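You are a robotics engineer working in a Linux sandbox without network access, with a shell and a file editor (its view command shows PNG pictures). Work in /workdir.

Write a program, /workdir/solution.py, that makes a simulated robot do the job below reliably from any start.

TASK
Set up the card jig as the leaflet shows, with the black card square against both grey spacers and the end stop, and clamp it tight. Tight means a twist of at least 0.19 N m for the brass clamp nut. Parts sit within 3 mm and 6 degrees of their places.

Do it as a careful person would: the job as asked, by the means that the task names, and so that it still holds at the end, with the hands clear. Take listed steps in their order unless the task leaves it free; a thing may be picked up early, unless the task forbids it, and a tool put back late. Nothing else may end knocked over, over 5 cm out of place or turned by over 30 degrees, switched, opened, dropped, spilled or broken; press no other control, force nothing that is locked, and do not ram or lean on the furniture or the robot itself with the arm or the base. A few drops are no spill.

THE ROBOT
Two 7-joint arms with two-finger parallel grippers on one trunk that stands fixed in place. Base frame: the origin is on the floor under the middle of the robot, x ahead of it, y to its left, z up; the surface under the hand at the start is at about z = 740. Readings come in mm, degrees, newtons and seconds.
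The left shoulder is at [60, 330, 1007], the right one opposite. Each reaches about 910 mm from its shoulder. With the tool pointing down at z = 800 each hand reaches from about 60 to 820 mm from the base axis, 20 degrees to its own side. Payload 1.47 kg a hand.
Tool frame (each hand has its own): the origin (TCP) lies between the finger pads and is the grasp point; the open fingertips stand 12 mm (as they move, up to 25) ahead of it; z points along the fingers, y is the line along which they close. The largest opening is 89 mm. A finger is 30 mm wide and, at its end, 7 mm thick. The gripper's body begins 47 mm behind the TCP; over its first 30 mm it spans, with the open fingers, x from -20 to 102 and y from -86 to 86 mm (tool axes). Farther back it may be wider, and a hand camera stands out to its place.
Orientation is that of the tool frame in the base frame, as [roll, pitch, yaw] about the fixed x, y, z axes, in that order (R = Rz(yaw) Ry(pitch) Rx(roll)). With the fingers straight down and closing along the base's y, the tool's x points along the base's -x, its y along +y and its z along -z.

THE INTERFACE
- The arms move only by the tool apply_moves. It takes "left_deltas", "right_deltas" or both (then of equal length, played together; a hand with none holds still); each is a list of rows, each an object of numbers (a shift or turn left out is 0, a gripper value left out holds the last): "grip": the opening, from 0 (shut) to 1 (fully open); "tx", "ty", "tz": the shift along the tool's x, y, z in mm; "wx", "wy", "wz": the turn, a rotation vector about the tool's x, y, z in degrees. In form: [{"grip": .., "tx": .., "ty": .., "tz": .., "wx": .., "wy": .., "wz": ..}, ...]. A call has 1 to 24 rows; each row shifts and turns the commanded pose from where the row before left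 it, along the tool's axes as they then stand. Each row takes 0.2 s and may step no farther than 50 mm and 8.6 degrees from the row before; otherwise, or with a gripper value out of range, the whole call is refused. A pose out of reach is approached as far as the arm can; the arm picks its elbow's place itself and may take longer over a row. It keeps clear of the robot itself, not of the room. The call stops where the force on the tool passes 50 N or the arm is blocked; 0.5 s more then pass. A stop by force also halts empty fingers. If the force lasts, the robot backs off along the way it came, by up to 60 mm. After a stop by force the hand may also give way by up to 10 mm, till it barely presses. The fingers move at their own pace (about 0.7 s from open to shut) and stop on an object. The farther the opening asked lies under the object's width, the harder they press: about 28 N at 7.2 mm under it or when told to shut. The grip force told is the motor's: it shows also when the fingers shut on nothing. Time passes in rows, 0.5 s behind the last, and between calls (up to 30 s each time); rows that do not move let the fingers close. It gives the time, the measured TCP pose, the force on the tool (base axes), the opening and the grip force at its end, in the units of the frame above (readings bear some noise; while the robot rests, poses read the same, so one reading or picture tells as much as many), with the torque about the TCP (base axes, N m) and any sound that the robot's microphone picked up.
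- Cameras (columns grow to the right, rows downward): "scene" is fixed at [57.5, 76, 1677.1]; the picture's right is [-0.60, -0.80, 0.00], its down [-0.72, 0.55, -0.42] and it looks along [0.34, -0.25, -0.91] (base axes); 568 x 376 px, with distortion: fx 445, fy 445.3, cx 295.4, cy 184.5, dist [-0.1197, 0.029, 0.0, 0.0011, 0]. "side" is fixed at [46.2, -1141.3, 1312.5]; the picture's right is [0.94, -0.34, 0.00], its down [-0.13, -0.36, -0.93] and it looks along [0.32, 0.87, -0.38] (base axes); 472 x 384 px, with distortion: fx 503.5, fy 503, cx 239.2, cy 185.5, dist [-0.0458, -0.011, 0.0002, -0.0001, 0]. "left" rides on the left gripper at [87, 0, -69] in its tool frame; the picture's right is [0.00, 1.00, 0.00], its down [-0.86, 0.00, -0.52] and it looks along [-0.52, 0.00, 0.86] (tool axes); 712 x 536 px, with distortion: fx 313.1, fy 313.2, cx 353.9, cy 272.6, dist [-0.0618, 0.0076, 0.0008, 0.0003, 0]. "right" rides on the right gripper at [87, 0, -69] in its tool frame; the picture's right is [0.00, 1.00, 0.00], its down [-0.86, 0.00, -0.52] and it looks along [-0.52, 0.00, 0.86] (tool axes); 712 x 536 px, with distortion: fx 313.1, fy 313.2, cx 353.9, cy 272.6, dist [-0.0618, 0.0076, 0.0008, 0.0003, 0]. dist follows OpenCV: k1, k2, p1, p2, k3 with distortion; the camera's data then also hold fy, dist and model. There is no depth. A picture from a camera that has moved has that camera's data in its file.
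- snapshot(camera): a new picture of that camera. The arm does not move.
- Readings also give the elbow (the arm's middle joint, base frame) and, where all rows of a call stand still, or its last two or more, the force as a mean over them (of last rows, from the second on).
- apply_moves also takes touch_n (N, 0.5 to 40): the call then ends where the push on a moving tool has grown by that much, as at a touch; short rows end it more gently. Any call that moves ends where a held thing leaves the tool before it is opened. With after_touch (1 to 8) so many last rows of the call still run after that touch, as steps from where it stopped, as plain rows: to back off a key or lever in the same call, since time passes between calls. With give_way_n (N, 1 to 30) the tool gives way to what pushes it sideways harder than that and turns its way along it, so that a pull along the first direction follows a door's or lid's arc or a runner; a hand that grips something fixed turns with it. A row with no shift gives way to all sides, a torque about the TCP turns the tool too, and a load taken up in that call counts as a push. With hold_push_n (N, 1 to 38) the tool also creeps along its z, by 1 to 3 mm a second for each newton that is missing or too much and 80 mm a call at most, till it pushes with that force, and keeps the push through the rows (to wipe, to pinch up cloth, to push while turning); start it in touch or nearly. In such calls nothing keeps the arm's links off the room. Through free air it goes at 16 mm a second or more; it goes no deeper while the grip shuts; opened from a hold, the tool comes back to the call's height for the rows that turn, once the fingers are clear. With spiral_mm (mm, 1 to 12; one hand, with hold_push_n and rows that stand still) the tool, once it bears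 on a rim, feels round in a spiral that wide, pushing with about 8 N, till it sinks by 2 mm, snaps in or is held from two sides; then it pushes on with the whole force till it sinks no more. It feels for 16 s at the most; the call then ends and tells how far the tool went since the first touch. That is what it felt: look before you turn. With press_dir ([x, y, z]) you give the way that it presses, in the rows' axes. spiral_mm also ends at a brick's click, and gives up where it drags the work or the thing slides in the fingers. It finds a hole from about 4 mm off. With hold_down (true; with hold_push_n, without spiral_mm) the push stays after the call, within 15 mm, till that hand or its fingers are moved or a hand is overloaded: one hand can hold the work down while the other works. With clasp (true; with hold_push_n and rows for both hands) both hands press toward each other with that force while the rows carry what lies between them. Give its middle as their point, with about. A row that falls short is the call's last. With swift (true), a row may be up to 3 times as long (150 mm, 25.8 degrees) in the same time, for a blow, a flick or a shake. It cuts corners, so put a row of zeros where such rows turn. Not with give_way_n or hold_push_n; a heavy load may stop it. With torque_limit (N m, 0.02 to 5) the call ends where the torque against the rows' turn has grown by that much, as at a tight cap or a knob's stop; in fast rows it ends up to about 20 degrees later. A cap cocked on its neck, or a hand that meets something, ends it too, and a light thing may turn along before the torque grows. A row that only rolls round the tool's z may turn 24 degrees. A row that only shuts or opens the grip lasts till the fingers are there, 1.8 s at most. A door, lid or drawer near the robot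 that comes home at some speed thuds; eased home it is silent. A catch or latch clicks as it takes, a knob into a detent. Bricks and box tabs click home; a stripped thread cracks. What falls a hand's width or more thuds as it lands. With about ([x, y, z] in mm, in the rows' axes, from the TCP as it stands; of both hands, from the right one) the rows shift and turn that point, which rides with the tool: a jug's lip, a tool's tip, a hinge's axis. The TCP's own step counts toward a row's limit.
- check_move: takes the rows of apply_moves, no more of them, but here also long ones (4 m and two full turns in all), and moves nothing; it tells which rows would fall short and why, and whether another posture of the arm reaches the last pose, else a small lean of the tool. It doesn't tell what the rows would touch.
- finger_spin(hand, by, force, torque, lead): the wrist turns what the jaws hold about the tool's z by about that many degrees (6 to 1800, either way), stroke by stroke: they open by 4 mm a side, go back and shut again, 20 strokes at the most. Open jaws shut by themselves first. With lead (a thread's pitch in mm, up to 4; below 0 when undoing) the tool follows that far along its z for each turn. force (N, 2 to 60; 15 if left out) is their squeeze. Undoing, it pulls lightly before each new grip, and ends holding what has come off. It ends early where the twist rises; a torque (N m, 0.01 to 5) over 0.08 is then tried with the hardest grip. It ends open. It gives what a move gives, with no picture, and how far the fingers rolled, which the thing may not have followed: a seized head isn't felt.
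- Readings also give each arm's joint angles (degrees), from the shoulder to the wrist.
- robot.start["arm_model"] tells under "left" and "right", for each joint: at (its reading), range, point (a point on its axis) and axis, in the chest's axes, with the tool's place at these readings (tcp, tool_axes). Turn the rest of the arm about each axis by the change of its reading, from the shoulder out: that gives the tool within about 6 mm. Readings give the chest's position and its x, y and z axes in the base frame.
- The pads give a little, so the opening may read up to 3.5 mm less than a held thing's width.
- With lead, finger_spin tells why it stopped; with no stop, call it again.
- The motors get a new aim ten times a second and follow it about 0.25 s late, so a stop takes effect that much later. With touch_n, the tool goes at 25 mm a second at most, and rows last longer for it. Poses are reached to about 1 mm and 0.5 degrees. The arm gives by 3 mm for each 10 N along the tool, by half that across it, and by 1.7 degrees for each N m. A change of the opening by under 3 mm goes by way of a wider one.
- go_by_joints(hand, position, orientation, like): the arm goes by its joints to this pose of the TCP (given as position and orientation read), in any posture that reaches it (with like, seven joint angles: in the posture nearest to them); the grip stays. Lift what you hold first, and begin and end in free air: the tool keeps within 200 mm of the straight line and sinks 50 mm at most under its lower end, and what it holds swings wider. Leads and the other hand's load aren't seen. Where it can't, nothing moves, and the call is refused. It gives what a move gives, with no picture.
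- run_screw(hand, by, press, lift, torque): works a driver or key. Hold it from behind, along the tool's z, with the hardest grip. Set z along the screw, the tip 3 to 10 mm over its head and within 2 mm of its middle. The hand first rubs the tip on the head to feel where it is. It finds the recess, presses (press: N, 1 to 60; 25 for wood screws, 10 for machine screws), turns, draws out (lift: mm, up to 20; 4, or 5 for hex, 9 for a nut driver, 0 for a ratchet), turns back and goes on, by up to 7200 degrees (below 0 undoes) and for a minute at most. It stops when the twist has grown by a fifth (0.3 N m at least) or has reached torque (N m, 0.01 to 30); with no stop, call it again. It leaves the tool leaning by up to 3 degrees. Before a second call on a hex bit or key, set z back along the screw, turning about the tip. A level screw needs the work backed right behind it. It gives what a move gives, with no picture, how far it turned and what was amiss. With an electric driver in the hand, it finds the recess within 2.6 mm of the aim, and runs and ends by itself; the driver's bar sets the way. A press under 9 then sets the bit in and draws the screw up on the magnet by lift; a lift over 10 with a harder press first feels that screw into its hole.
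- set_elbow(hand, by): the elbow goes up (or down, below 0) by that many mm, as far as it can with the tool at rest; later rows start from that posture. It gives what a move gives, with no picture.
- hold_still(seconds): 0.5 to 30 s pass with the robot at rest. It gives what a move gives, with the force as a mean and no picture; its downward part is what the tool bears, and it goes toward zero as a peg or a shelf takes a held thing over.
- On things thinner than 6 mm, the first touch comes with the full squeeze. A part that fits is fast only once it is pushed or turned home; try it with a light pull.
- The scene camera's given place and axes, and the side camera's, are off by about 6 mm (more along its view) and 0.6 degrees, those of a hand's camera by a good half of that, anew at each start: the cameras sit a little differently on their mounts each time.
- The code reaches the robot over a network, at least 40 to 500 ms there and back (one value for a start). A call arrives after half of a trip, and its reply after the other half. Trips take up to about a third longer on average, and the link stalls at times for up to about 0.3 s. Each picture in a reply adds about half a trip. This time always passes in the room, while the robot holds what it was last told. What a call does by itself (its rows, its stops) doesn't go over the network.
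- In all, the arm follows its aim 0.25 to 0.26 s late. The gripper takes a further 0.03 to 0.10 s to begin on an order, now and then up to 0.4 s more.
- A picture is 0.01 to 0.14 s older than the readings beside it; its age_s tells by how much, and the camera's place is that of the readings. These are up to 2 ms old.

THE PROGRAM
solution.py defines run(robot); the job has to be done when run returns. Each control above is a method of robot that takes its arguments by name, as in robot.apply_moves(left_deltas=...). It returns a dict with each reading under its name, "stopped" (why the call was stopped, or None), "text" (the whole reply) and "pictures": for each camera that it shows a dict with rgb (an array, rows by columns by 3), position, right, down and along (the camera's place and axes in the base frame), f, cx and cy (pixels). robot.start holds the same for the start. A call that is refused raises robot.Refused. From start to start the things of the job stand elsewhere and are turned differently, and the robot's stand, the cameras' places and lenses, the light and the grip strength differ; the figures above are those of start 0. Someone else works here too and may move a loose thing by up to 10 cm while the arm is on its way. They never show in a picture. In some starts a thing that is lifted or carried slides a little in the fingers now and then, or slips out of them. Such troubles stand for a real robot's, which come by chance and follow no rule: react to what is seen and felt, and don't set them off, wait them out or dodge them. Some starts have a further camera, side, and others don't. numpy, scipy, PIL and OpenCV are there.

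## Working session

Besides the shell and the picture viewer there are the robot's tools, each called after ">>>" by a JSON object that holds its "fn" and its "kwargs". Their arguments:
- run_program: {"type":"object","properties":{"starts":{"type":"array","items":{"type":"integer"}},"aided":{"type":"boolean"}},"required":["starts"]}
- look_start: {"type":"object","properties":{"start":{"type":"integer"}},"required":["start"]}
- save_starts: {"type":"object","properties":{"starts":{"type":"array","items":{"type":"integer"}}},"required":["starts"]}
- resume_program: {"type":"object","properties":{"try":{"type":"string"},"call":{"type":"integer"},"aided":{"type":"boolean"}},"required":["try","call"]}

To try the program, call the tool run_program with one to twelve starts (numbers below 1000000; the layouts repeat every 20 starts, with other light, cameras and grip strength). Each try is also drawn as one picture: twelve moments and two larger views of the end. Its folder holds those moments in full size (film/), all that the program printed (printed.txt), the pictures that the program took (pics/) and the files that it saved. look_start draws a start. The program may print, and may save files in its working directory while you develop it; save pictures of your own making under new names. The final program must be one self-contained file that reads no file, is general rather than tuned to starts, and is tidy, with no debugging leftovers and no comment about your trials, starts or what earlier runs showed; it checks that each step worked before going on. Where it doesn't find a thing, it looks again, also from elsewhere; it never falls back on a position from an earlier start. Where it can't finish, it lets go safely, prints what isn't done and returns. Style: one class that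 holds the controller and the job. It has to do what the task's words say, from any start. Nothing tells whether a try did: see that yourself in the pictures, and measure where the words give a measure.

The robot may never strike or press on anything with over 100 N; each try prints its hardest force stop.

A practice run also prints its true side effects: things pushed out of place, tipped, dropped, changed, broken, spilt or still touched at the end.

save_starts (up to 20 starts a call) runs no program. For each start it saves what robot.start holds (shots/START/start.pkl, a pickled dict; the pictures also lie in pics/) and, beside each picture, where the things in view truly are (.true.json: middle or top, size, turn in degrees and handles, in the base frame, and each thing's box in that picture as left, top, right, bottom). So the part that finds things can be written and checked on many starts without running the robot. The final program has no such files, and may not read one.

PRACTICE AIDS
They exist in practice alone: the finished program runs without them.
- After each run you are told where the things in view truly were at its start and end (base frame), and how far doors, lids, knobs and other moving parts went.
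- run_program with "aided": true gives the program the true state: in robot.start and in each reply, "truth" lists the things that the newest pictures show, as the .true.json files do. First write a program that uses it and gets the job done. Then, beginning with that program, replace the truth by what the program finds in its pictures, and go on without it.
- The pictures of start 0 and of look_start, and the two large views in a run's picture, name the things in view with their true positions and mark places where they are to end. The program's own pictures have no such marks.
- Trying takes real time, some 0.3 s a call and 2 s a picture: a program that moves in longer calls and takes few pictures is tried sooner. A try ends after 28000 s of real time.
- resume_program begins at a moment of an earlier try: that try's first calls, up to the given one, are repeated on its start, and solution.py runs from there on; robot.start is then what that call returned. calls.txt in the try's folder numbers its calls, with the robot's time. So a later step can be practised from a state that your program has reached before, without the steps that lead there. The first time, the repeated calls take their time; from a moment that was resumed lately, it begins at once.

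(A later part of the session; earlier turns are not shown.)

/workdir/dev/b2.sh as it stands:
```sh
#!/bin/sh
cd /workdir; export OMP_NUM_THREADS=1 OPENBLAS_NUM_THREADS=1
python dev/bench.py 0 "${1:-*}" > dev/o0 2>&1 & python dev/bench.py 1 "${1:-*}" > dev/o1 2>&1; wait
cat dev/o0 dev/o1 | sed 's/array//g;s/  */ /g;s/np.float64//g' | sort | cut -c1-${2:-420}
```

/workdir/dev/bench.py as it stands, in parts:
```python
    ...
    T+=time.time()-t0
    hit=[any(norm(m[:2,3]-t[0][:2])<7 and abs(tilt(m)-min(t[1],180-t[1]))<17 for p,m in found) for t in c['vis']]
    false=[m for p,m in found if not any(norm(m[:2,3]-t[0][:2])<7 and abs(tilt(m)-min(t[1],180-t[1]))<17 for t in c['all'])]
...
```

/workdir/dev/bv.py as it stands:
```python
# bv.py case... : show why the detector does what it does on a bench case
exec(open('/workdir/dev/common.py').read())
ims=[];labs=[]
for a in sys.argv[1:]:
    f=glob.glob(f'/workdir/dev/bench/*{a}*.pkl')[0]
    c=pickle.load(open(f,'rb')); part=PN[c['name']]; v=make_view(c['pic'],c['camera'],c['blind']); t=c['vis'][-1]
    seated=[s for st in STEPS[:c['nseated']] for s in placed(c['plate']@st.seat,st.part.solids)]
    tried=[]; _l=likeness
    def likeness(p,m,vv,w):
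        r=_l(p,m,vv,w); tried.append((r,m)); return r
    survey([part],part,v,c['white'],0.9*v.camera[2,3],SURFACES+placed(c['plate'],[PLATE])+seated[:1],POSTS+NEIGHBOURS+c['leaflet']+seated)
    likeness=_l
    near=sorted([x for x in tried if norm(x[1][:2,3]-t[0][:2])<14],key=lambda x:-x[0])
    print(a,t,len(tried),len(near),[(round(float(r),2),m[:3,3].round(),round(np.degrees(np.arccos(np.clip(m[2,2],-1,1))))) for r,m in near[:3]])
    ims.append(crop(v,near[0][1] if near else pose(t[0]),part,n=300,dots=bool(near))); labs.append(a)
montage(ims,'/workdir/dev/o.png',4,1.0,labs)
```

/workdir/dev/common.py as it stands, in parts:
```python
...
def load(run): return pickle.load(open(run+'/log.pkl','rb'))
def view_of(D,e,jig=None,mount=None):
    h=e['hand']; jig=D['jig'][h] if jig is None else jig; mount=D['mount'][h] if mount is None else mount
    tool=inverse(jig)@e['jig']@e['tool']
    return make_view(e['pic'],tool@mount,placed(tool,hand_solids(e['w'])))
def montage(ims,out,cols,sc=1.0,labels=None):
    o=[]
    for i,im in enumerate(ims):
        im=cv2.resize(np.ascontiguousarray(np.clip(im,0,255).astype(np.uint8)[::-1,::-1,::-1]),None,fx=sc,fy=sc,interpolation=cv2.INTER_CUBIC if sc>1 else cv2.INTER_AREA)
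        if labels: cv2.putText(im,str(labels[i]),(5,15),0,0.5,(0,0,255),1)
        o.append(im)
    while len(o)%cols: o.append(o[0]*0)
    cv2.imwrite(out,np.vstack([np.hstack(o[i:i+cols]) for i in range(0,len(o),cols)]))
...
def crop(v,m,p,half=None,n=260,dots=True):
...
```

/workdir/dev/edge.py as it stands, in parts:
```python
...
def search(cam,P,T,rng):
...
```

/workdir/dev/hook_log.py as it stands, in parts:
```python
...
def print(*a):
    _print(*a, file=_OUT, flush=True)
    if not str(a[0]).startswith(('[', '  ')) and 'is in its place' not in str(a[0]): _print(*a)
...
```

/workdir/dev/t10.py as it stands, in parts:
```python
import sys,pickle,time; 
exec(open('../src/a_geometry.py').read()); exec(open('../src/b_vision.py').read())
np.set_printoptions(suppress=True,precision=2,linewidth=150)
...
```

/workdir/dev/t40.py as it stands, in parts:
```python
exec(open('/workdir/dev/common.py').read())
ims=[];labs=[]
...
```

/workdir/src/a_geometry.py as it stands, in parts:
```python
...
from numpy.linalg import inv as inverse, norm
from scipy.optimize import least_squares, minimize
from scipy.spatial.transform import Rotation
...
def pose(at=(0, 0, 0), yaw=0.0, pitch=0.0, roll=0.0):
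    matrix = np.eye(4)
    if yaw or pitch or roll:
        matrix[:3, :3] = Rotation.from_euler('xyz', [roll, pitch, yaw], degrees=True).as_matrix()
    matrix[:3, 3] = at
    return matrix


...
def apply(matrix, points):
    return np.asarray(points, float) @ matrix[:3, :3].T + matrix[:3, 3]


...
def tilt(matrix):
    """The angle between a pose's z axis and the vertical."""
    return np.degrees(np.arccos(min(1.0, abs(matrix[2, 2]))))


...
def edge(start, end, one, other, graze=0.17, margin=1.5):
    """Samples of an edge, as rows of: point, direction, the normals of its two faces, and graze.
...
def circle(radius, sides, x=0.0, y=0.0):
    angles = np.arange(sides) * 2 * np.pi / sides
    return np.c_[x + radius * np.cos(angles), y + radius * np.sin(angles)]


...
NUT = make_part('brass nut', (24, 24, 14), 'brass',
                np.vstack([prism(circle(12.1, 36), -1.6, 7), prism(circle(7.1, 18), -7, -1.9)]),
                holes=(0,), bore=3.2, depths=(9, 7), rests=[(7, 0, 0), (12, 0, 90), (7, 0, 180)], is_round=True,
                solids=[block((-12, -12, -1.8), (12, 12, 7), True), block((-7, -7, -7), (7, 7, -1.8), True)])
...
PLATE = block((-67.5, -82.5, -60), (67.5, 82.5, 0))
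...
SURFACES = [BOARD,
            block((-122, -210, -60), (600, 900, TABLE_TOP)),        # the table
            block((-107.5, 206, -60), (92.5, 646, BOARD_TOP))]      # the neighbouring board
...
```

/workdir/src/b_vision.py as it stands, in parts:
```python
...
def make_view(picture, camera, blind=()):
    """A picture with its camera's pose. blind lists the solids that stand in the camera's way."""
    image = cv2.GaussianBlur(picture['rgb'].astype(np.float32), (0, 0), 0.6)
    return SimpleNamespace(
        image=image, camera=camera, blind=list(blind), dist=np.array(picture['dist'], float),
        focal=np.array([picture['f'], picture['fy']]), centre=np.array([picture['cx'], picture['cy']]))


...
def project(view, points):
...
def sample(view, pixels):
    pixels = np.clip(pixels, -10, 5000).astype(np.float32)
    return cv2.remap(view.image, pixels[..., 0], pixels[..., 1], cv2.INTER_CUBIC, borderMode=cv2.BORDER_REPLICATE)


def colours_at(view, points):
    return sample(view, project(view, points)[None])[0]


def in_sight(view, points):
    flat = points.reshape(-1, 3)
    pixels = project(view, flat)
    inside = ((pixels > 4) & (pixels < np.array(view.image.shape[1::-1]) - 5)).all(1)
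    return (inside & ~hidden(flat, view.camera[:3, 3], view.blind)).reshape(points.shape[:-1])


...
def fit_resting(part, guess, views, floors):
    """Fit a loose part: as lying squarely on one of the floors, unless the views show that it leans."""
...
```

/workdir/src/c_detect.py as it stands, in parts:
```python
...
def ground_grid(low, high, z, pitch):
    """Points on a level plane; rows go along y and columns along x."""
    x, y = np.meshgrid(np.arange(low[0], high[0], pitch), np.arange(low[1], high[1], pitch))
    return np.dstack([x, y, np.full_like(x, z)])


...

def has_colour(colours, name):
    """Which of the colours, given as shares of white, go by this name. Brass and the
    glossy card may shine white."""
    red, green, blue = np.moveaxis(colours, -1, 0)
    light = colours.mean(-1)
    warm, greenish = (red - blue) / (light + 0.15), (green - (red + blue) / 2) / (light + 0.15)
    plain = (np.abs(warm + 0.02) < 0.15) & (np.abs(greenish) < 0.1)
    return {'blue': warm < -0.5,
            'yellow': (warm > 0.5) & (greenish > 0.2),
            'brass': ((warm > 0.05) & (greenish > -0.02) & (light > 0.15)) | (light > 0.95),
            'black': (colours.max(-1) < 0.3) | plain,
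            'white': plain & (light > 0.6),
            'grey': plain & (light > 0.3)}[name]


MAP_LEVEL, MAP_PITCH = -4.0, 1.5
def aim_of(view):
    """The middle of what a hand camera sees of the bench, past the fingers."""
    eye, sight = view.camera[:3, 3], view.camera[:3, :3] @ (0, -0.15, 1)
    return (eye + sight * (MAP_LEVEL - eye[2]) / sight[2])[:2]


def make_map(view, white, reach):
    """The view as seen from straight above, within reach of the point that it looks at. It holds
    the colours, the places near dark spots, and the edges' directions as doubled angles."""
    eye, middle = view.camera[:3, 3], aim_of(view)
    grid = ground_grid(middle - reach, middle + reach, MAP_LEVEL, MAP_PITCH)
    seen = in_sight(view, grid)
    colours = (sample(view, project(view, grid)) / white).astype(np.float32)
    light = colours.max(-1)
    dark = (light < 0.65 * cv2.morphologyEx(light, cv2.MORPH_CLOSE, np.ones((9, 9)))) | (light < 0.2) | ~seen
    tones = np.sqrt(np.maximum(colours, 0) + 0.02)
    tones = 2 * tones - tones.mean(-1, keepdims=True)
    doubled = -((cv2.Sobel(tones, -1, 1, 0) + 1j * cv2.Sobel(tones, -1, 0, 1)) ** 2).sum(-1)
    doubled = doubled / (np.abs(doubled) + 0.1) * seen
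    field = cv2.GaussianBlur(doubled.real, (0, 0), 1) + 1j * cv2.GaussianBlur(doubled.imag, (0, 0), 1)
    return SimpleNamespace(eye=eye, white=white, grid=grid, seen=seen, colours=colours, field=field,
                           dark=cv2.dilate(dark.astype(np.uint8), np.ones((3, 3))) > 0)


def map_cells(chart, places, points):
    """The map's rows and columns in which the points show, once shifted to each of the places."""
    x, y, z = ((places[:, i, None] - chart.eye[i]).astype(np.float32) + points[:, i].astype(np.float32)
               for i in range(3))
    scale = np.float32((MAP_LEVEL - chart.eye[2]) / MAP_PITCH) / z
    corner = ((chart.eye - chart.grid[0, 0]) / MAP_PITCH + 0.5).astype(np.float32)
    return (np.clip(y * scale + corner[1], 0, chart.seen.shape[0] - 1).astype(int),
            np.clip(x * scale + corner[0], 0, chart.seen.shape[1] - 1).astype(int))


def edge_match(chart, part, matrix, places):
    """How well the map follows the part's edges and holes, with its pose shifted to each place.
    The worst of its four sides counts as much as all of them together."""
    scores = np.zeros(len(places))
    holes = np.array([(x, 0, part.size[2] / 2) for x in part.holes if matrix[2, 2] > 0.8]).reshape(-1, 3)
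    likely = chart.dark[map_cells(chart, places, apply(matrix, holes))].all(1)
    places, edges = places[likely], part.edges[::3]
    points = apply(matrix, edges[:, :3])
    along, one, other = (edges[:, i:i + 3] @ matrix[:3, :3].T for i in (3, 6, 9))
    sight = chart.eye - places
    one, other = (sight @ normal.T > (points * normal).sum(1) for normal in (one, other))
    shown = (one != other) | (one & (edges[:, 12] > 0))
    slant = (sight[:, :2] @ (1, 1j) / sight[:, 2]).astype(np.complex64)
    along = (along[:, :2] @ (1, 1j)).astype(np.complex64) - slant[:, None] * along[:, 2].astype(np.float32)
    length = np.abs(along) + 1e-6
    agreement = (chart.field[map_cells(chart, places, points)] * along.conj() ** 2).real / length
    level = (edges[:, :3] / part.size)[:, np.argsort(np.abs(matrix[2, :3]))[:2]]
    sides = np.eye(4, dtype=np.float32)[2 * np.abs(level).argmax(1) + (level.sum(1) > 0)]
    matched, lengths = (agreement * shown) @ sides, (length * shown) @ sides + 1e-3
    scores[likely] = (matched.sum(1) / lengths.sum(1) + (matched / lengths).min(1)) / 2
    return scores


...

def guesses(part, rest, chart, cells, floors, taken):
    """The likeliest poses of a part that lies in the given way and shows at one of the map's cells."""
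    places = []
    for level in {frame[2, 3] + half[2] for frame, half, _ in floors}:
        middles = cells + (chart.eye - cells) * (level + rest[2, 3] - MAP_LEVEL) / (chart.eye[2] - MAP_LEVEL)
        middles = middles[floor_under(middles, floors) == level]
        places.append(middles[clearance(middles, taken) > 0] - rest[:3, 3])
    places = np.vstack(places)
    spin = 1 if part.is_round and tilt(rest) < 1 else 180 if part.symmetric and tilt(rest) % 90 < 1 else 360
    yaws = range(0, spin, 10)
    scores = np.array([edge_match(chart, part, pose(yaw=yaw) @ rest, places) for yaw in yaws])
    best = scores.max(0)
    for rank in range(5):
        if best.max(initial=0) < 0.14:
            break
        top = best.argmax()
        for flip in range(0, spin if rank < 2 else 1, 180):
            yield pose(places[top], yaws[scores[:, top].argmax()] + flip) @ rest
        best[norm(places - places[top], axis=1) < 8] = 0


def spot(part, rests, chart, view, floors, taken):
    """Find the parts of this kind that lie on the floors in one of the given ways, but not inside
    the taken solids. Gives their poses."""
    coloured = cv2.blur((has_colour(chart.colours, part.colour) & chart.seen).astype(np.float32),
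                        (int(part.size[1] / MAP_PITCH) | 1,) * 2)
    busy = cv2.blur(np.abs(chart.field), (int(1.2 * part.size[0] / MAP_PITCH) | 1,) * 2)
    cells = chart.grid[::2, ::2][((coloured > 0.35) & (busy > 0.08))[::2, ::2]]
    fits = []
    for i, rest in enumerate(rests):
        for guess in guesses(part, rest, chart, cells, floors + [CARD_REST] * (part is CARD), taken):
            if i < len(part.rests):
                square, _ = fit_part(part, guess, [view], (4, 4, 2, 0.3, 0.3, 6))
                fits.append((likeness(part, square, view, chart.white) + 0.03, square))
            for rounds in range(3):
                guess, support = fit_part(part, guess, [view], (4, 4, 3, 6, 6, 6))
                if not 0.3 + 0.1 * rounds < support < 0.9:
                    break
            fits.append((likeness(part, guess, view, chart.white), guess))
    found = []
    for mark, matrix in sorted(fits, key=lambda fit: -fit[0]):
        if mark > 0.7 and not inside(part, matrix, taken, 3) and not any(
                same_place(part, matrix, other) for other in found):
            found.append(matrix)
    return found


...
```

>>> {"fn": "run_program", "kwargs": {"starts": [4], "aided": true}}

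```text
start 4: the program ran to its end; ended at 135 s after 1089 calls; force stops 0; side effects: none; picture: runs/021_start4/film.png
truly, at the start (base frame, mm): riser block middle [339.0, -8.0, 754.0], turned -170.0 degrees; end stop middle [336.0, -269.0, 758.0], turned 150.0 degrees; grey spacer middle [512.0, 137.0, 748.0], turned 18.0 degrees; grey spacer middle [515.0, 62.0, 748.0], turned 13.0 degrees; metal card middle [413.0, -5.0, 760.0], turned -90.0 degrees; toe clamp middle [508.0, -257.0, 745.0], turned -104.0 degrees; brass clamp nut middle [283.0, -284.0, 755.0], turned -14.0 degrees; cup stem middle [405.0, 145.0, 770.0], turned -90.0 degrees; hose fitting middle [405.0, 85.0, 765.0], turned -90.0 degrees; flange disc middle [315.0, 100.0, 752.0], turned -80.0 degrees; guide bush middle [297.0, 185.0, 758.0], turned -90.0 degrees; jig plate middle [372.0, -151.0, 771.0], turned -90.0 degrees; suction cup middle [297.0, 245.0, 759.0], turned -90.0 degrees; card jig board middle [365.0, -155.0, 751.0], turned -90.0 degrees; card jig leaflet middle [648.0, -161.0, 864.0], turned -89.0 degrees; flange stand middle [387.0, 288.0, 787.0], turned -90.0 degrees
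truly, at the end (base frame, mm): riser block middle [339.0, -8.0, 754.0], turned -170.0 degrees; end stop middle [336.0, -269.0, 758.0], turned 150.0 degrees; grey spacer middle [512.0, 137.0, 748.0], turned 18.0 degrees; grey spacer middle [515.0, 62.0, 748.0], turned 13.0 degrees; metal card middle [413.0, -5.0, 760.0], turned -90.0 degrees; toe clamp middle [508.0, -257.0, 745.0], turned -104.0 degrees; brass clamp nut middle [283.0, -284.0, 755.0], turned -14.0 degrees; cup stem middle [405.0, 145.0, 770.0], turned -90.0 degrees; hose fitting middle [405.0, 85.0, 765.0], turned -90.0 degrees; flange disc middle [315.0, 100.0, 752.0], turned -80.0 degrees; guide bush middle [297.0, 185.0, 758.0], turned -90.0 degrees; suction head board middle [365.0, 275.0, 755.0], turned -90.0 degrees; flange stand middle [387.0, 288.0, 787.0], turned -90.0 degrees; suction cup middle [297.0, 245.0, 759.0], turned -90.0 degrees; steel flange nut middle [297.0, 305.0, 755.0], turned -90.0 degrees; metal card middle [619.0, 141.0, 742.0], turned -90.0 degrees
right [-14.6, -4.4, 40.9, 139.8, 4.3, 43.7, -56.9] [421.5, -151.0, 861.0]
{'stopped': None, 'text': 'every row is in reach', 'every row is in reach': ''}
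{'stopped': None, 'text': 'every row is in reach', 'every row is in reach': ''}
{'stopped': None, 'text': 'every row is in reach', 'every row is in reach': ''}
{'stopped': None, 'text': 'every row is in reach', 'every row is in reach': ''}
{'stopped': None, 'text': 'every row is in reach', 'every row is in reach': ''}
left [2.7, -3.5, 23.6, 140.0, 2.3, 43.3, -55.6] [420.8, 150.6, 859.0]
```

```bash
cd /workdir; cat > dev/t42.py <<'EOF'
exec(open('/workdir/dev/common.py').read())
import re, collections
R=pickle.load(open('/workdir/runs/021_start4/reach.pkl','rb'))
c=collections.Counter(re.sub(r'[-\d.]+','#',r[-1]['text'])[:260] for r in R)
for k,v in c.most_common(12): print(v,k)
print([r[-1] for r in R if 'every' not in r[-1]['text']][0])
import matplotlib
EOF
python dev/t42.py 2>&1 | cut -c1-900
```

```text
992 every row is in reach
10 right hand would fall short: row # (row #: the arm would meet the robot's body; short by # mm and # degrees; another posture of the arm reaches the last pose)
9 left hand would fall short: row # (row #: the arm would meet the robot's body; short by # mm and # degrees; another posture of the arm reaches the last pose)
9 left hand would fall short: row #, # (row #: the arm would meet the other arm; short by # mm and # degrees; no clear posture reaches the last pose from here; it does with the tool turned by [#, #, #] degrees about the base axes)
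6 right hand would fall short: row # (row #: the arm is stretched; short by # mm and # degrees; no clear posture reaches the last pose from here; it does with the tool turned by [#, #, #] degrees about the base axes)
6 right hand would fall short: row #, # (row #: the arm would meet the robot's body; short by # mm and # degrees; no clear posture reaches the last pose from here; it does with the tool turned by [#, #, #] degrees about the base axes)
5 right hand would fall short: row #, #, # (row #: the arm would meet the robot's body; short by # mm and # degrees; no clear posture reaches the last pose from here; it does with the tool turned by [#, #, #] degrees about the base axes)
4 right hand would fall short: row #, # (row #: the arm would meet the robot's body; short by # mm and # degrees; another posture of the arm reaches the last pose)
3 right hand would fall short: row #, # (row #: the arm would meet the other arm; short by # mm and # degrees; no clear posture reaches the last pose from here; it does with the tool turned by [#, #, #] degrees about the base axes)
3 left hand would fall short: row # (row #: the arm would meet the other arm; short by # mm and # degrees; another posture of the arm reaches the last pose)
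3 left hand would fall short: row #, # (row #: the arm is stretched; short by # mm and # degrees; no clear posture reaches the last pose from here; it does with the tool turned by [#, #, #] degrees about the base axes)
3 left hand would fall short: row #, # (row #: the arm would meet the other arm; short by # mm and # degrees; another posture of the arm reaches the last pose)
{'stopped': None, 'text': 'right hand would fall short: row 7 (row 7: the arm is stretched; short by 29.0 mm and 0.0 degrees; no clear posture reaches the last pose from here; it does with the tool turned by [5.0, -2.0, 14.0] degrees about the base axes)', 'right hand would fall short': 'row 7 (row 7: the arm is stretched; short by 29.0 mm and 0.0 degrees; no clear posture reaches the last pose from here; it does with the tool turned by [5.0, -2.0, 14.0] degrees about the base axes)'}
Traceback (most recent call last):
  File "/workdir/dev/t42.py", line 7, in <module>
    import matplotlib
ModuleNotFoundError: No module named 'matplotlib'
```

```bash
cd /workdir; cat > dev/t42.py <<'EOF'
exec(open('/workdir/dev/common.py').read())
import re, collections
R=pickle.load(open('/workdir/runs/021_start4/reach.pkl','rb'))
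im=np.full((2*2*330,2*480,3),255,np.uint8)
rows=[]
for hand,lean,goal,st,wt,n,r in R:
    t=r['text']; why='ok' if 'every' in t else re.search(r'row \d+: ([^;]*);',t).group(1)
    w=apply(goal,(0,0,-247))
    rows.append((hand,lean,w,st,wt,why,goal))
for why in sorted({r[5] for r in rows}):
    if why=='ok': continue
    print(why)
    for r in sorted([r for r in rows if r[5]==why and r[3]<642],key=lambda r:(r[0],r[2][0]))[:60]: print('  ',r[0][0],r[1],r[2].round(),round(np.hypot(*r[2][:2])),round(r[3]),round(r[4]),end=';')
    print()
ok=[r for r in rows if r[5]=='ok']
print('min stretch ok',sorted([(round(r[3]),int(r[1])) for r in ok])[:25])
print('min radius ok',sorted([(round(np.hypot(*r[2][:2])),int(r[1])) for r in ok])[:35])
EOF
python dev/t42.py 2>&1 | sed 's/  */ /g'
```

```text
joint 1, 6 at its end (1 is at the shoulder)
 l 68 [137. 87. 93.] 163 273 195; l 68 [268. 165. 93.] 314 277 197; r 68 [ 171. -100. 93.] 198 275 194; r 68 [ 184. -138. 93.] 230 263 187;
joint 4 at its end (1 is at the shoulder)
 r 68 [ 83. -391. 93.] 400 97 163;
joint 4, 7 at its end (1 is at the shoulder)
 r 0 [ 260. -363. 247.] 446 127 343;
joint 7 at its end (1 is at the shoulder)
 l 68 [203. 324. 93.] 382 177 168;
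the arm is stretched
 l 68 [ 204. -217. 93.] 297 517 233;
the arm would meet the other arm
 l 68 [ 31. -276. 93.] 277 550 254; l 68 [ 47. -200. 93.] 206 477 254; l 68 [ 63. -262. 93.] 270 539 238; l 68 [ 120. -297. 93.] 321 577 275; l 68 [ 143. -347. 93.] 375 624 262; l 45 [ 143. -230. 175.] 271 496 273; l 45 [ 171. -288. 175.] 335 563 230; l -14 [ 271. -350. 240.] 443 637 132; l -14 [ 331. -319. 240.] 460 628 116; l -14 [ 355. -306. 240.] 469 628 350; l 0 [ 359. -290. 247.] 461 612 4; l -14 [ 376. -306. 240.] 485 635 235; l 0 [ 397. -294. 247.] 494 633 203; r 68 [ 87. 262. 93.] 276 542 278; r 68 [122. 276. 93.] 302 554 266; r 68 [151. 324. 93.] 358 608 279;
the arm would meet the robot's body
 l 68 [ 60. 177. 93.] 187 148 212; l 68 [ 63. 207. 93.] 216 126 209; l 68 [ 93. 115. 93.] 147 191 232; l 68 [109. 239. 93.] 262 151 188; l 68 [113. -47. 93.] 123 338 233; l 68 [131. -66. 93.] 147 355 246; l 68 [ 137. -123. 93.] 184 409 243; l 68 [154. 14. 93.] 155 317 208; l 68 [156. -33. 93.] 160 344 220; l 68 [ 166. -138. 93.] 215 428 250; l 68 [170. -63. 93.] 181 369 226; l 68 [170. 326. 93.] 368 154 171; l 68 [ 171. -215. 93.] 275 528 213; l 45 [191. 224. 175.] 295 148 199; l 68 [197. -49. 93.] 202 411 194; l 68 [214. 24. 93.] 216 337 204; r 68 [ 33. -354. 93.] 356 86 173; r 68 [ 33. -167. 93.] 170 151 220; r 68 [ 76. -126. 93.] 147 185 220; r 68 [78. 81. 93.] 112 367 234; r 68 [ 83. -360. 93.] 369 94 171; r 68 [ 94. -286. 93.] 302 105 191; r 68 [ 99. -131. 93.] 164 180 234; r 68 [ 104. -440. 93.] 452 123 152; r 68 [104. 90. 93.] 138 378 233; r 68 [ 114. -152. 93.] 190 205 197; r 68 [115. 98. 93.] 151 414 208; r 68 [127. -50. 93.] 137 297 198; r 68 [128. 63. 93.] 143 402 197; r 68 [ 139. -304. 93.] 334 134 187; r 68 [ 142. -257. 93.] 294 161 178; r 68 [ 145. -406. 93.] 431 139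 162; r 45 [ 155. -374. 175.] 405 111 166; r 68 [155. 50. 93.] 163 403 193; r 68 [157. 102. 93.] 187 411 218; r 68 [ 160. -277. 93.] 320 155 190; r 68 [ 165. -225. 93.] 278 179 193; r 68 [171. -57. 93.] 180 275 214; r 68 [176. 50. 93.] 183 396 200; r 68 [183. 101. 93.] 209 398 249; r 68 [183. 19. 93.] 184 385 192; r 68 [ 184. -167. 93.] 248 181 232; r 68 [ 194. -244. 93.] 312 185 196; r 68 [ 209. -378. 93.] 432 150 147; r 68 [ 214. -266. 93.] 341 177 202;
min stretch ok [(126, -14), (130, 0), (134, 0), (137, 0), (138, 0), (140, 45), (146, 45), (153, -14), (155, 45), (156, 0), (161, -14), (164, 68), (165, 45), (173, -14), (177, 0), (178, 45), (179, 45), (182, -14), (182, 68), (185, 68), (188, 68), (189, -14), (189, 45), (191, -14), (191, 0)]
min radius ok [(129, 68), (138, 68), (141, 45), (152, 45), (152, 68), (166, 45), (166, 68), (168, 68), (174, 68), (176, 68), (192, 45), (198, 68), (210, 68), (213, 45), (217, 68), (219, 45), (226, -14), (227, 68), (229, -14), (231, 45), (233, 45), (236, 45), (237, 45), (237, 68), (238, 68), (238, 68), (239, 45), (239, 68), (241, 68), (242, 68), (244, 68), (245, -14), (245, 68), (247, 68), (248, 45)]
```

```bash
cd /workdir; cat dev/mkbench.py; python dev/mkbench.py '020_start8[04]' | tail -3; ls dev/bench | grep nut | tr '\n' ' '
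```

```text
exec(open('/workdir/dev/common.py').read())
import os; os.makedirs('/workdir/dev/bench',exist_ok=True)
rng=np.random.default_rng(0); n=0; cnt={}
for run in sorted(glob.glob('/workdir/runs/'+sys.argv[1])):
    try: D=load(run)
    except Exception as ex: print(run,ex); continue
    whites={}; seen={}
    for i,e in enumerate(D['log']):
        h=e['hand']
        if h not in whites: whites[h]=find_white(view_of(D,e))
        if e['by'][0]!='look_at' or e['by'][1] not in('inspect','locate') or not e['truth'] or e['load']: continue
        v=view_of(D,e); plate=e['plate']
        for name,part in PN.items():
            if part not in [s.part for s in STEPS[e['nseated']:]]: continue
            ts=[(apply(inverse(D['jig'][h]),t['centre']),t['tilt']) for t in e['truth'] if t['name']==name]
            seats=[(plate@s.seat)[:3,3] for s in STEPS[:e['nseated']] if s.part is part]
            ts=[t for t in ts if not any(norm(t[0]-s)<6 for s in seats) and not (part is CARD and t[0][1]>250)]
            vis=[t for t in ts if norm(t[0][:2]-aim_of(v))<0.9*v.camera[2,3]-35 and in_sight(v,t[0]+np.c_[circle(part.size[0]/2,8),np.zeros(8)]).all()]
            if not vis: continue
            odd=any(t[1]>(21 if part is CLAMP else 5) or (t[0][2]>part.size[2]/2-6 and part is not CARD) for t in vis)
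            key=(name,tuple(np.round(vis[0][0]/6)),vis[0][1]//10); seen[key]=seen.get(key,0)+1
            if (odd and seen[key]<=4) or (not odd and seen[key]<=3 and rng.random()<0.12):
                pickle.dump(dict(run=run.split('/')[-1],i=i,name=name,odd=odd,vis=vis,all=ts,pic=e['pic'],camera=v.camera,blind=v.blind,white=whites[h],plate=plate,nseated=e['nseated'],leaflet=D['leaflet']),
                    open(f"/workdir/dev/bench/{run.split('/')[-1]}_{i:03}_{name.split()[-1]}.pkl",'wb')); cnt[name,odd]=cnt.get((name,odd),0)+1
    del D
print(cnt)
{('riser block', False): 2, ('brass clamp nut', False): 2, ('toe clamp', False): 1, ('metal card', True): 2, ('brass clamp nut', True): 36, ('riser block', True): 2}
013_start53_050_nut.pkl 013_start54_038_nut.pkl 013_start57_025_nut.pkl 013_start57_026_nut.pkl 019_start60_045_nut.pkl 019_start61_025_nut.pkl 019_start65_042_nut.pkl 019_start68_023_nut.pkl 019_start70_074_nut.pkl 019_start70_075_nut.pkl 019_start70_076_nut.pkl 019_start70_077_nut.pkl 019_start70_079_nut.pkl 019_start70_080_nut.pkl 019_start70_082_nut.pkl 019_start70_083_nut.pkl 019_start70_084_nut.pkl 019_start70_085_nut.pkl 019_start70_088_nut.pkl 019_start70_089_nut.pkl 019_start70_090_nut.pkl 019_start70_091_nut.pkl 019_start77_013_nut.pkl 019_start77_112_nut.pkl 019_start77_113_nut.pkl 019_start77_114_nut.pkl 019_start77_115_nut.pkl 019_start77_116_nut.pkl 019_start77_117_nut.pkl 019_start78_067_nut.pkl 019_start78_068_nut.pkl 019_start78_069_nut.pkl 019_start78_070_nut.pkl 019_start78_071_nut.pkl 019_start78_073_nut.pkl 020_start80_028_nut.pkl 020_start80_056_nut.pkl 020_start80_059_nut.pkl 020_start80_060_nut.pkl 020_start80_061_nut.pkl 020_start80_062_nut.pkl 020_start80_065_nut.pkl 020_start80_066_nut.pkl 020_start80_068_nut.pkl 020_start80_069_nut.pkl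 020_start80_071_nut.pkl 020_start80_072_nut.pkl 020_start80_074_nut.pkl 020_start80_075_nut.pkl 020_start80_078_nut.pkl 020_start80_079_nut.pkl 020_start80_080_nut.pkl 020_start80_081_nut.pkl 020_start84_048_nut.pkl 020_start84_049_nut.pkl 020_start84_050_nut.pkl 020_start84_051_nut.pkl 020_start84_054_nut.pkl 020_start84_055_nut.pkl 020_start84_057_nut.pkl 020_start84_058_nut.pkl 020_start84_060_nut.pkl 020_start84_061_nut.pkl 020_start84_063_nut.pkl 020_start84_064_nut.pkl 020_start84_066_nut.pkl 020_start84_067_nut.pkl 020_start84_069_nut.pkl 020_start84_070_nut.pkl 020_start84_075_nut.pkl 020_start84_076_nut.pkl 020_start84_078_nut.pkl 020_start84_079_nut.pkl 
```

```bash
cd /workdir; cat > dev/t43.py <<'EOF'
exec(open('/workdir/dev/common.py').read())
ims=[];labs=[]
for f in sorted(glob.glob('/workdir/dev/bench/*nut.pkl')):
    c=pickle.load(open(f,'rb')); t=c['vis'][-1]
    if not 20<t[1]<160: continue
    v=make_view(c['pic'],c['camera'],c['blind'])
    im=crop(v,pose(t[0]),NUT,half=32,n=150,dots=False)
    col=im/c['white']; light=col.mean(-1); warm=(col[...,0]-col[...,2])/(light+0.15)
    w=np.dstack([np.clip(warm*200,0,255)]*3); w[warm>0.62]=(255,0,0)
    ims.append(np.vstack([im,w])); labs.append(f.split('start')[1][:6]+f' {t[1]}')
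montage(ims,'/workdir/dev/o.png',9,1.0,labs)
EOF
python dev/t43.py
```

```text
(no output)
```

View /workdir/dev/o.png

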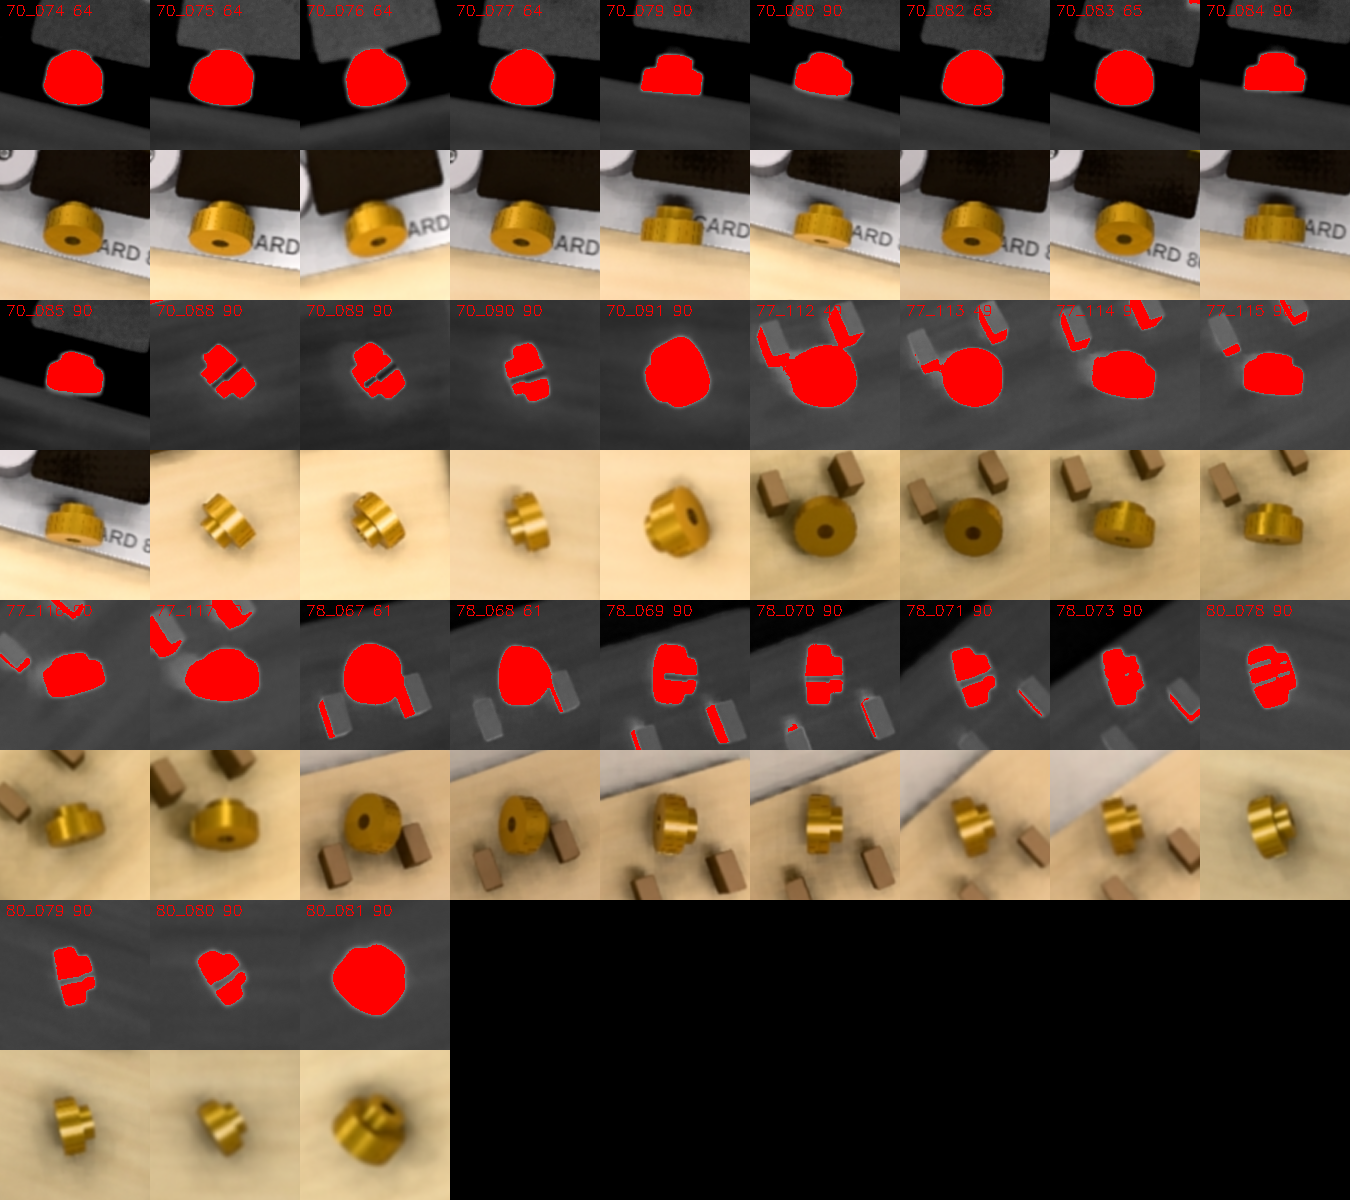

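```bash
cd /workdir; python - <<'EOF'
p='src/c_detect.py'; s=open(p).read()
a=s.index("def make_map("); b=s.index("def map_cells(")
new='''def edge_field(tones):
    """The directions of an image's edges as doubled angles; their size goes up to 1 for a clear edge."""
    doubled = -(np.atleast_3d(cv2.Sobel(tones, -1, 1, 0) + 1j * cv2.Sobel(tones, -1, 0, 1)) ** 2).sum(-1)
    return doubled / (np.abs(doubled) + 0.1)


def make_map(view, white, reach):
    """The view as seen from straight above, within reach of the point that it looks at. It holds
    the colours, the places near dark spots, the edges, and the outlines of deep brass."""
    eye, middle = view.camera[:3, 3], aim_of(view)
    grid = ground_grid(middle - reach, middle + reach, MAP_LEVEL, MAP_PITCH)
    seen = in_sight(view, grid)
    colours = (sample(view, project(view, grid)) / white).astype(np.float32)
    light = colours.max(-1)
    dark = (light < 0.65 * cv2.morphologyEx(light, cv2.MORPH_CLOSE, np.ones((9, 9)))) | (light < 0.2) | ~seen
    tones = np.sqrt(np.maximum(colours, 0) + 0.02)
    brass = cv2.morphologyEx(np.clip(warmth_of(colours), 0.5, 0.85), cv2.MORPH_CLOSE, np.ones((5, 5)))
    edges, outlines = (gaussian_filter(edge_field(image) * seen, 1)
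                       for image in (2 * tones - tones.mean(-1, keepdims=True), brass))
    return SimpleNamespace(eye=eye, white=white, grid=grid, seen=seen, colours=colours, edges=edges,
                           outlines=outlines, dark=cv2.dilate(dark.astype(np.uint8), np.ones((3, 3))) > 0)


'''
s=s[:a]+new+s[b:]
s=s.replace('''def has_colour(colours, name):''','''def warmth_of(colours):
    return (colours[..., 0] - colours[..., 2]) / (colours.mean(-1) + 0.15)


def has_colour(colours, name):''')
s=s.replace("warm, greenish = (red - blue) / (light + 0.15), (green","warm, greenish = warmth_of(colours), (green")
s=s.replace('''    agreement = (chart.field[map_cells''','''    agreement = (field[map_cells''')
s=s.replace('''    scores = np.zeros(len(places))
    holes''','''    scores = np.zeros(len(places))
    field = chart.outlines if part is NUT and tilt(matrix) > 35 else chart.edges    # its rim shines in stripes
    holes''')
s=s.replace("np.abs(chart.field)","np.abs(chart.edges)")
open(p,'w').write(s)
p='src/a_geometry.py'; s=open(p).read()
s=s.replace("from scipy.optimize","from scipy.ndimage import gaussian_filter\nfrom scipy.optimize")
open(p,'w').write(s)
EOF
time timeout 570 dev/b2.sh '0[12]*start[78][078]*nut'
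```

```text
019_start70_075_nut MISS [(([-54., 12., 11.]), 64)] []
020_start80_066_nut MISS [(([ -46., -115., -5.]), 180)] FALSE [(([ -47., -115., -9.]), 19)]
020_start80_069_nut MISS [(([ -29., -120., -5.]), 180)] FALSE [(([ -30., -121., -10.]), 18)]
{('brass clamp nut', True): [19, 21, 2], ('brass clamp nut', False): [2, 2, 0]} 8.3 s
{('brass clamp nut', True): [20, 21, 0], ('brass clamp nut', False): [1, 1, 0]} 8.8 s
real	3m16.574s
user	4m53.140s
sys	0m55.825s
```

```bash
cd /workdir; export OMP_NUM_THREADS=1; python dev/bv.py 80_066_nut 80_069_nut 84_054_nut 84_055_nut 80_059_nut 80_056_nut 70_075_nut 84_048_nut | sed 's/array//g;s/  */ /g'
```

```text
80_066_nut (([ -46.35, -115.46, -4.59]), 180) 34 13 [(0.81, ([ -47., -115., -9.]), 19), (0.74, ([ -47., -115., -8.]), 10), (0.74, ([ -46., -116., -6.]), 24)]
80_069_nut (([ -29.34, -120.45, -4.59]), 180) 36 14 [(0.77, ([ -30., -121., -10.]), 18), (0.76, ([ -29., -121., -9.]), 9), (0.74, ([ -29., -121., -5.]), 180)]
84_054_nut (([ -31.69, -126.34, -4.47]), 180) 37 19 [(0.86, ([ -32., -127., -4.]), 180), (0.86, ([ -32., -126., -3.]), 179), (0.72, ([ -32., -126., -7.]), 0)]
84_055_nut (([ -31.69, -126.34, -4.47]), 180) 35 16 [(0.85, ([ -32., -127., -4.]), 180), (0.85, ([ -32., -127., -1.]), 179), (0.77, ([ -33., -126., -5.]), 0)]
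80_059_nut (([ -87.34, -123.49, -4.59]), 180) 45 18 [(0.85, ([ -87., -124., -6.]), 178), (0.8, ([ -87., -124., -5.]), 180), (0.56, ([ -88., -123., -4.]), 65)]
80_056_nut (([-100.35, -111.5 , -4.59]), 0) 43 16 [(0.9, ([-100., -112., -6.]), 0), (0.9, ([-100., -112., -6.]), 2), (0.9, ([-100., -112., -6.]), 1)]
70_075_nut (([-53.7 , 11.51, 11.43]), 64) 31 7 [(0.48, ([-57., 13., 10.]), 55), (0.45, ([-56., 13., 10.]), 18), (0.42, ([-53., 12., 13.]), 38)]
84_048_nut (([ -39.7 , -136.33, -4.47]), 180) 41 19 [(0.89, ([ -40., -135., -3.]), 179), (0.85, ([ -40., -136., -4.]), 180), (0.67, ([ -39., -137., -6.]), 65)]
```

View /workdir/dev/o.png

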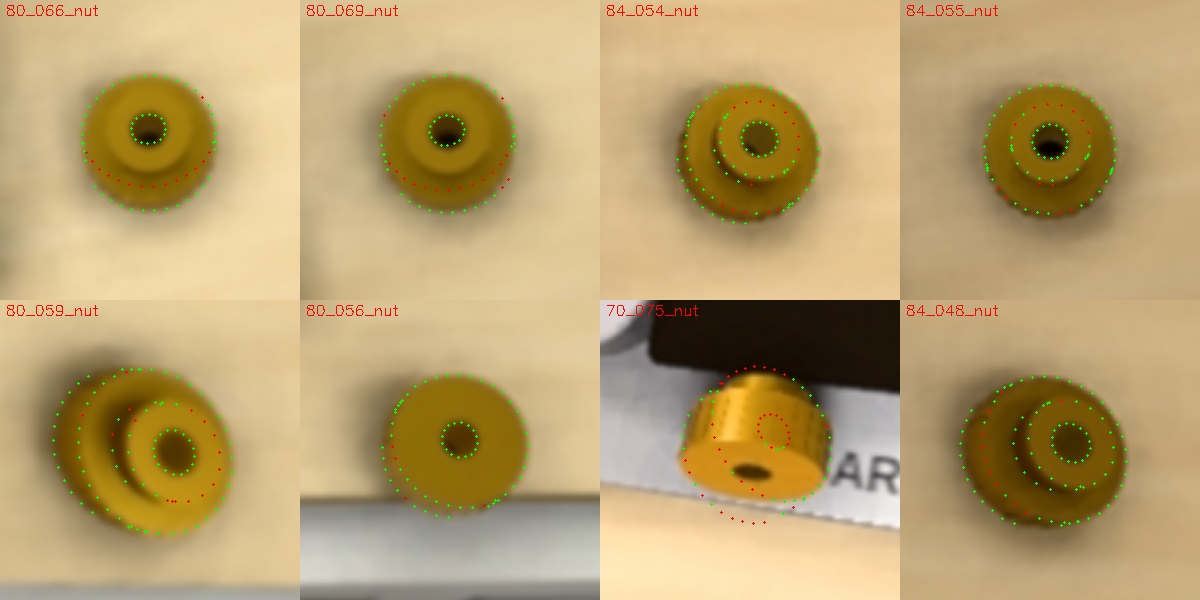

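```bash
cd /workdir; export OMP_NUM_THREADS=1; cat > dev/t44.py <<'EOF'
exec(open('/workdir/dev/common.py').read())
out=[]
for run in sorted(glob.glob('/workdir/runs/01[39]_start*')+glob.glob('/workdir/runs/020_start*')):
    try: D=load(run)
    except Exception: continue
    L=D['log']
    for i in range(len(L)-1):
        e,f=L[i],L[i+1]
        if not(e['by'][:2]==f['by'][:2]==['look_at','inspect'] and e['nseated']==6 and e['truth'] and f['call']-e['call']<5 and e['hand']==f['hand']): continue
        ts=[t for t in e['truth'] if t['name']=='brass clamp nut']
        if not ts or 5<ts[0]['tilt']<175: continue
        at=apply(inverse(D['jig'][e['hand']]),ts[0]['centre']); vs=[view_of(D,e),view_of(D,f)]
        if norm(aim_of(vs[1])-at[:2])>60: continue
        out.append((run[-11:],i,at,ts[0]['tilt'],vs,e['plate']))
    del D,L
for o in out:
    for v in o[4]: v.image=v.image.astype(np.uint8)
pickle.dump(out,open('/workdir/dev/nutpairs.pkl','wb')); print(len(out))
EOF
python dev/t44.py
cat > dev/t45.py <<'EOF'
exec(open('/workdir/dev/common.py').read())
for run,i,at,t,vs,plate in pickle.load(open('/workdir/dev/nutpairs.pkl','rb')):
    for v in vs: v.image=v.image.astype(np.float32)
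    r=[fit_resting(NUT,pose(at,0,0,roll),vs,SURFACES+[PLATE]) for roll in (0,180)]
    m=r[0][0]; ev=[]
    for v in vs:
        l=np.array([colours_at(v,apply(m,np.c_[circle(rad,24),np.full(24,7)])).mean(-1) for rad in (5.5,7,8.5,10)])
        ev.append(np.abs(np.diff(l,axis=0)).sum(0).mean()/l.mean())
    print(run,i,t,round(r[0][1],2),round(r[1][1],2),np.round(ev,2),end=' | ')
EOF
python dev/t45.py
```

```text
53
013_start49 42 0 0.98 0.62 [0.04 0.02] | 013_start53 50 0 1.0 0.66 [0.06 0.03] | 013_start54 43 0 0.95 0.58 [0.02 0.02] | 013_start55 42 0 0.97 0.59 [0.02 0.02] | 013_start56 48 0 1.0 0.63 [0.03 0.02] | 013_start57 47 0 0.93 0.6 [0.03 0.03] | 013_start57 50 0 0.9 0.62 [0.03 0.03] | 013_start57 53 0 0.91 0.61 [0.03 0.03] | 013_start57 56 0 0.89 0.61 [0.02 0.03] | 013_start57 59 0 0.93 0.6 [0.03 0.03] | 013_start57 62 0 0.91 0.61 [0.02 0.02] | 013_start57 65 0 0.91 0.62 [0.03 0.03] | 013_start57 68 0 0.91 0.61 [0.02 0.02] | 013_start58 46 0 0.94 0.6 [0.02 0.02] | 013_start66 49 0 0.94 0.62 [0.03 0.03] | 019_start68 68 0 1.0 0.65 [0.05 0.04] | 019_start68 71 0 0.99 0.64 [0.06 0.04] | 019_start70 71 0 0.95 0.6 [0.02 0.02] | 019_start77 96 0 0.88 0.6 [0.02 0.03] | 019_start77 98 0 0.86 0.54 [0.03 0.03] | 019_start77 100 0 0.87 0.53 [0.03 0.03] | 019_start77 102 0 0.87 0.52 [0.02 0.03] | 019_start77 104 0 0.85 0.52 [0.02 0.03] | 019_start77 106 0 0.86 0.5 [0.02 0.03] | 019_start77 108 0 0.87 0.51 [0.03 0.03] | 019_start77 110 0 0.85 0.55 [0.03 0.03] | 019_start78 64 0 0.89 0.61 [0.02 0.02] | 020_start80 56 0 0.96 0.64 [0.02 0.02] | 020_start80 62 180 0.69 0.8 [0.28 0.25] | 020_start80 65 180 0.6 0.75 [0.3  0.27] | 020_start80 68 180 0.65 0.77 [0.33 0.26] | 020_start80 71 180 0.65 0.77 [0.31 0.27] | 020_start80 74 180 0.7 0.77 [0.34 0.24] | 020_start81 45 0 0.93 0.6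 [0.03 0.02] | 020_start82 57 0 0.95 0.63 [0.02 0.02] | 020_start83 47 0 0.99 0.65 [0.03 0.03] | 020_start84 45 0 0.95 0.65 [0.02 0.02] | 020_start84 51 180 0.74 0.85 [0.42 0.26] | 020_start84 54 180 0.69 0.85 [0.44 0.3 ] | 020_start84 57 180 0.71 0.86 [0.4  0.25] | 020_start84 60 180 0.74 0.88 [0.45 0.3 ] | 020_start84 63 180 0.76 0.86 [0.42 0.26] | 020_start84 66 180 0.75 0.83 [0.41 0.25] | 020_start84 69 180 0.74 0.87 [0.46 0.3 ] | 020_start84 72 180 0.72 0.86 [0.44 0.27] | 020_start84 75 180 0.73 0.85 [0.46 0.32] | 020_start84 78 180 0.74 0.84 [0.45 0.3 ] | 020_start84 81 180 0.75 0.83 [0.46 0.3 ] | 020_start85 53 0 0.99 0.64 [0.04 0.02] | 020_start90 47 0 0.92 0.58 [0.02 0.03] | 020_start97 50 0 0.87 0.6 [0.03 0.02] | 020_start98 43 0 0.94 0.6 [0.02 0.02] | 020_start99 48 0 1.0 0.69 [0.03 0.02] | 
```

```bash
cd /workdir; export OMP_NUM_THREADS=1; python - <<'EOF'
p='src/c_detect.py'; s=open(p).read()
s=s.replace('''def guesses(part''','''def shows_hub(nut, view):
    """Whether a nut that seems to stand upright is upside down: its top is then not one even face."""
    rings = [apply(nut, np.c_[circle(radius, 24), np.full(24, NUT.size[2] / 2)]) for radius in (5.5, 7, 8.5, 10)]
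    light = np.array([colours_at(view, ring).mean(-1) for ring in rings])
    return nut[2, 2] > 0.8 and np.median(np.abs(np.diff(light, axis=0)).sum(0)) > 0.12 * light.mean()


def guesses(part''')
s=s.replace('''            found.append(matrix)
    return found
''','''            found.append(matrix @ pose(roll=180) if part is NUT and shows_hub(matrix, view) else matrix)
    return found
''')
open(p,'w').write(s)
EOF
sed -i 's/.sum(0).mean()\/l.mean())/.sum(0).__array__().tolist() and np.median(np.abs(np.diff(l,axis=0)).sum(0))\/l.mean())/' dev/t45.py; python dev/t45.py | tr '|' '\n' | awk '{print $3,$6,$7,$8}' | sort | uniq -c | tr '\n' ';'
sed -i 's/abs(tilt(m)-min(t\[1\],180-t\[1\]))<17/abs((np.degrees(np.arccos(np.clip(m[2,2],-1,1)))-t[1]) if part is NUT else tilt(m)-min(t[1],180-t[1]))<(25 if part is NUT else 17)/g' dev/bench.py
nohup dev/b2.sh > dev/o2 2>&1 &
```

```text
      1    ;      1 0 [0.02 0.01] ;     12 0 [0.02 0.02] ;     10 0 [0.02 0.03] ;      4 0 [0.03 0.02] ;      6 0 [0.03 0.03] ;      1 0 [0.04 0.02] ;      1 0 [0.04 0.03] ;      1 0 [0.05 0.04] ;      1 0 [0.06 0.03] ;      1 180 [0.27 0.2 ];      1 180 [0.29 0.17] ;      1 180 [0.29 0.19] ;      1 180 [0.29 0.21] ;      1 180 [0.29 0.22] ;      1 180 [0.31 0.15] ;      1 180 [0.31 0.19] ;      1 180 [0.32 0.21] ;      1 180 [0.33 0.21] ;      1 180 [0.34 0.18] ;      1 180 [0.35 0.18] ;      1 180 [0.35 0.2 ];      1 180 [0.36 0.14] ;      1 180 [0.37 0.16] ;      1 180 [0.38 0.18] ;      1 180 [0.41 0.14] ;
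```

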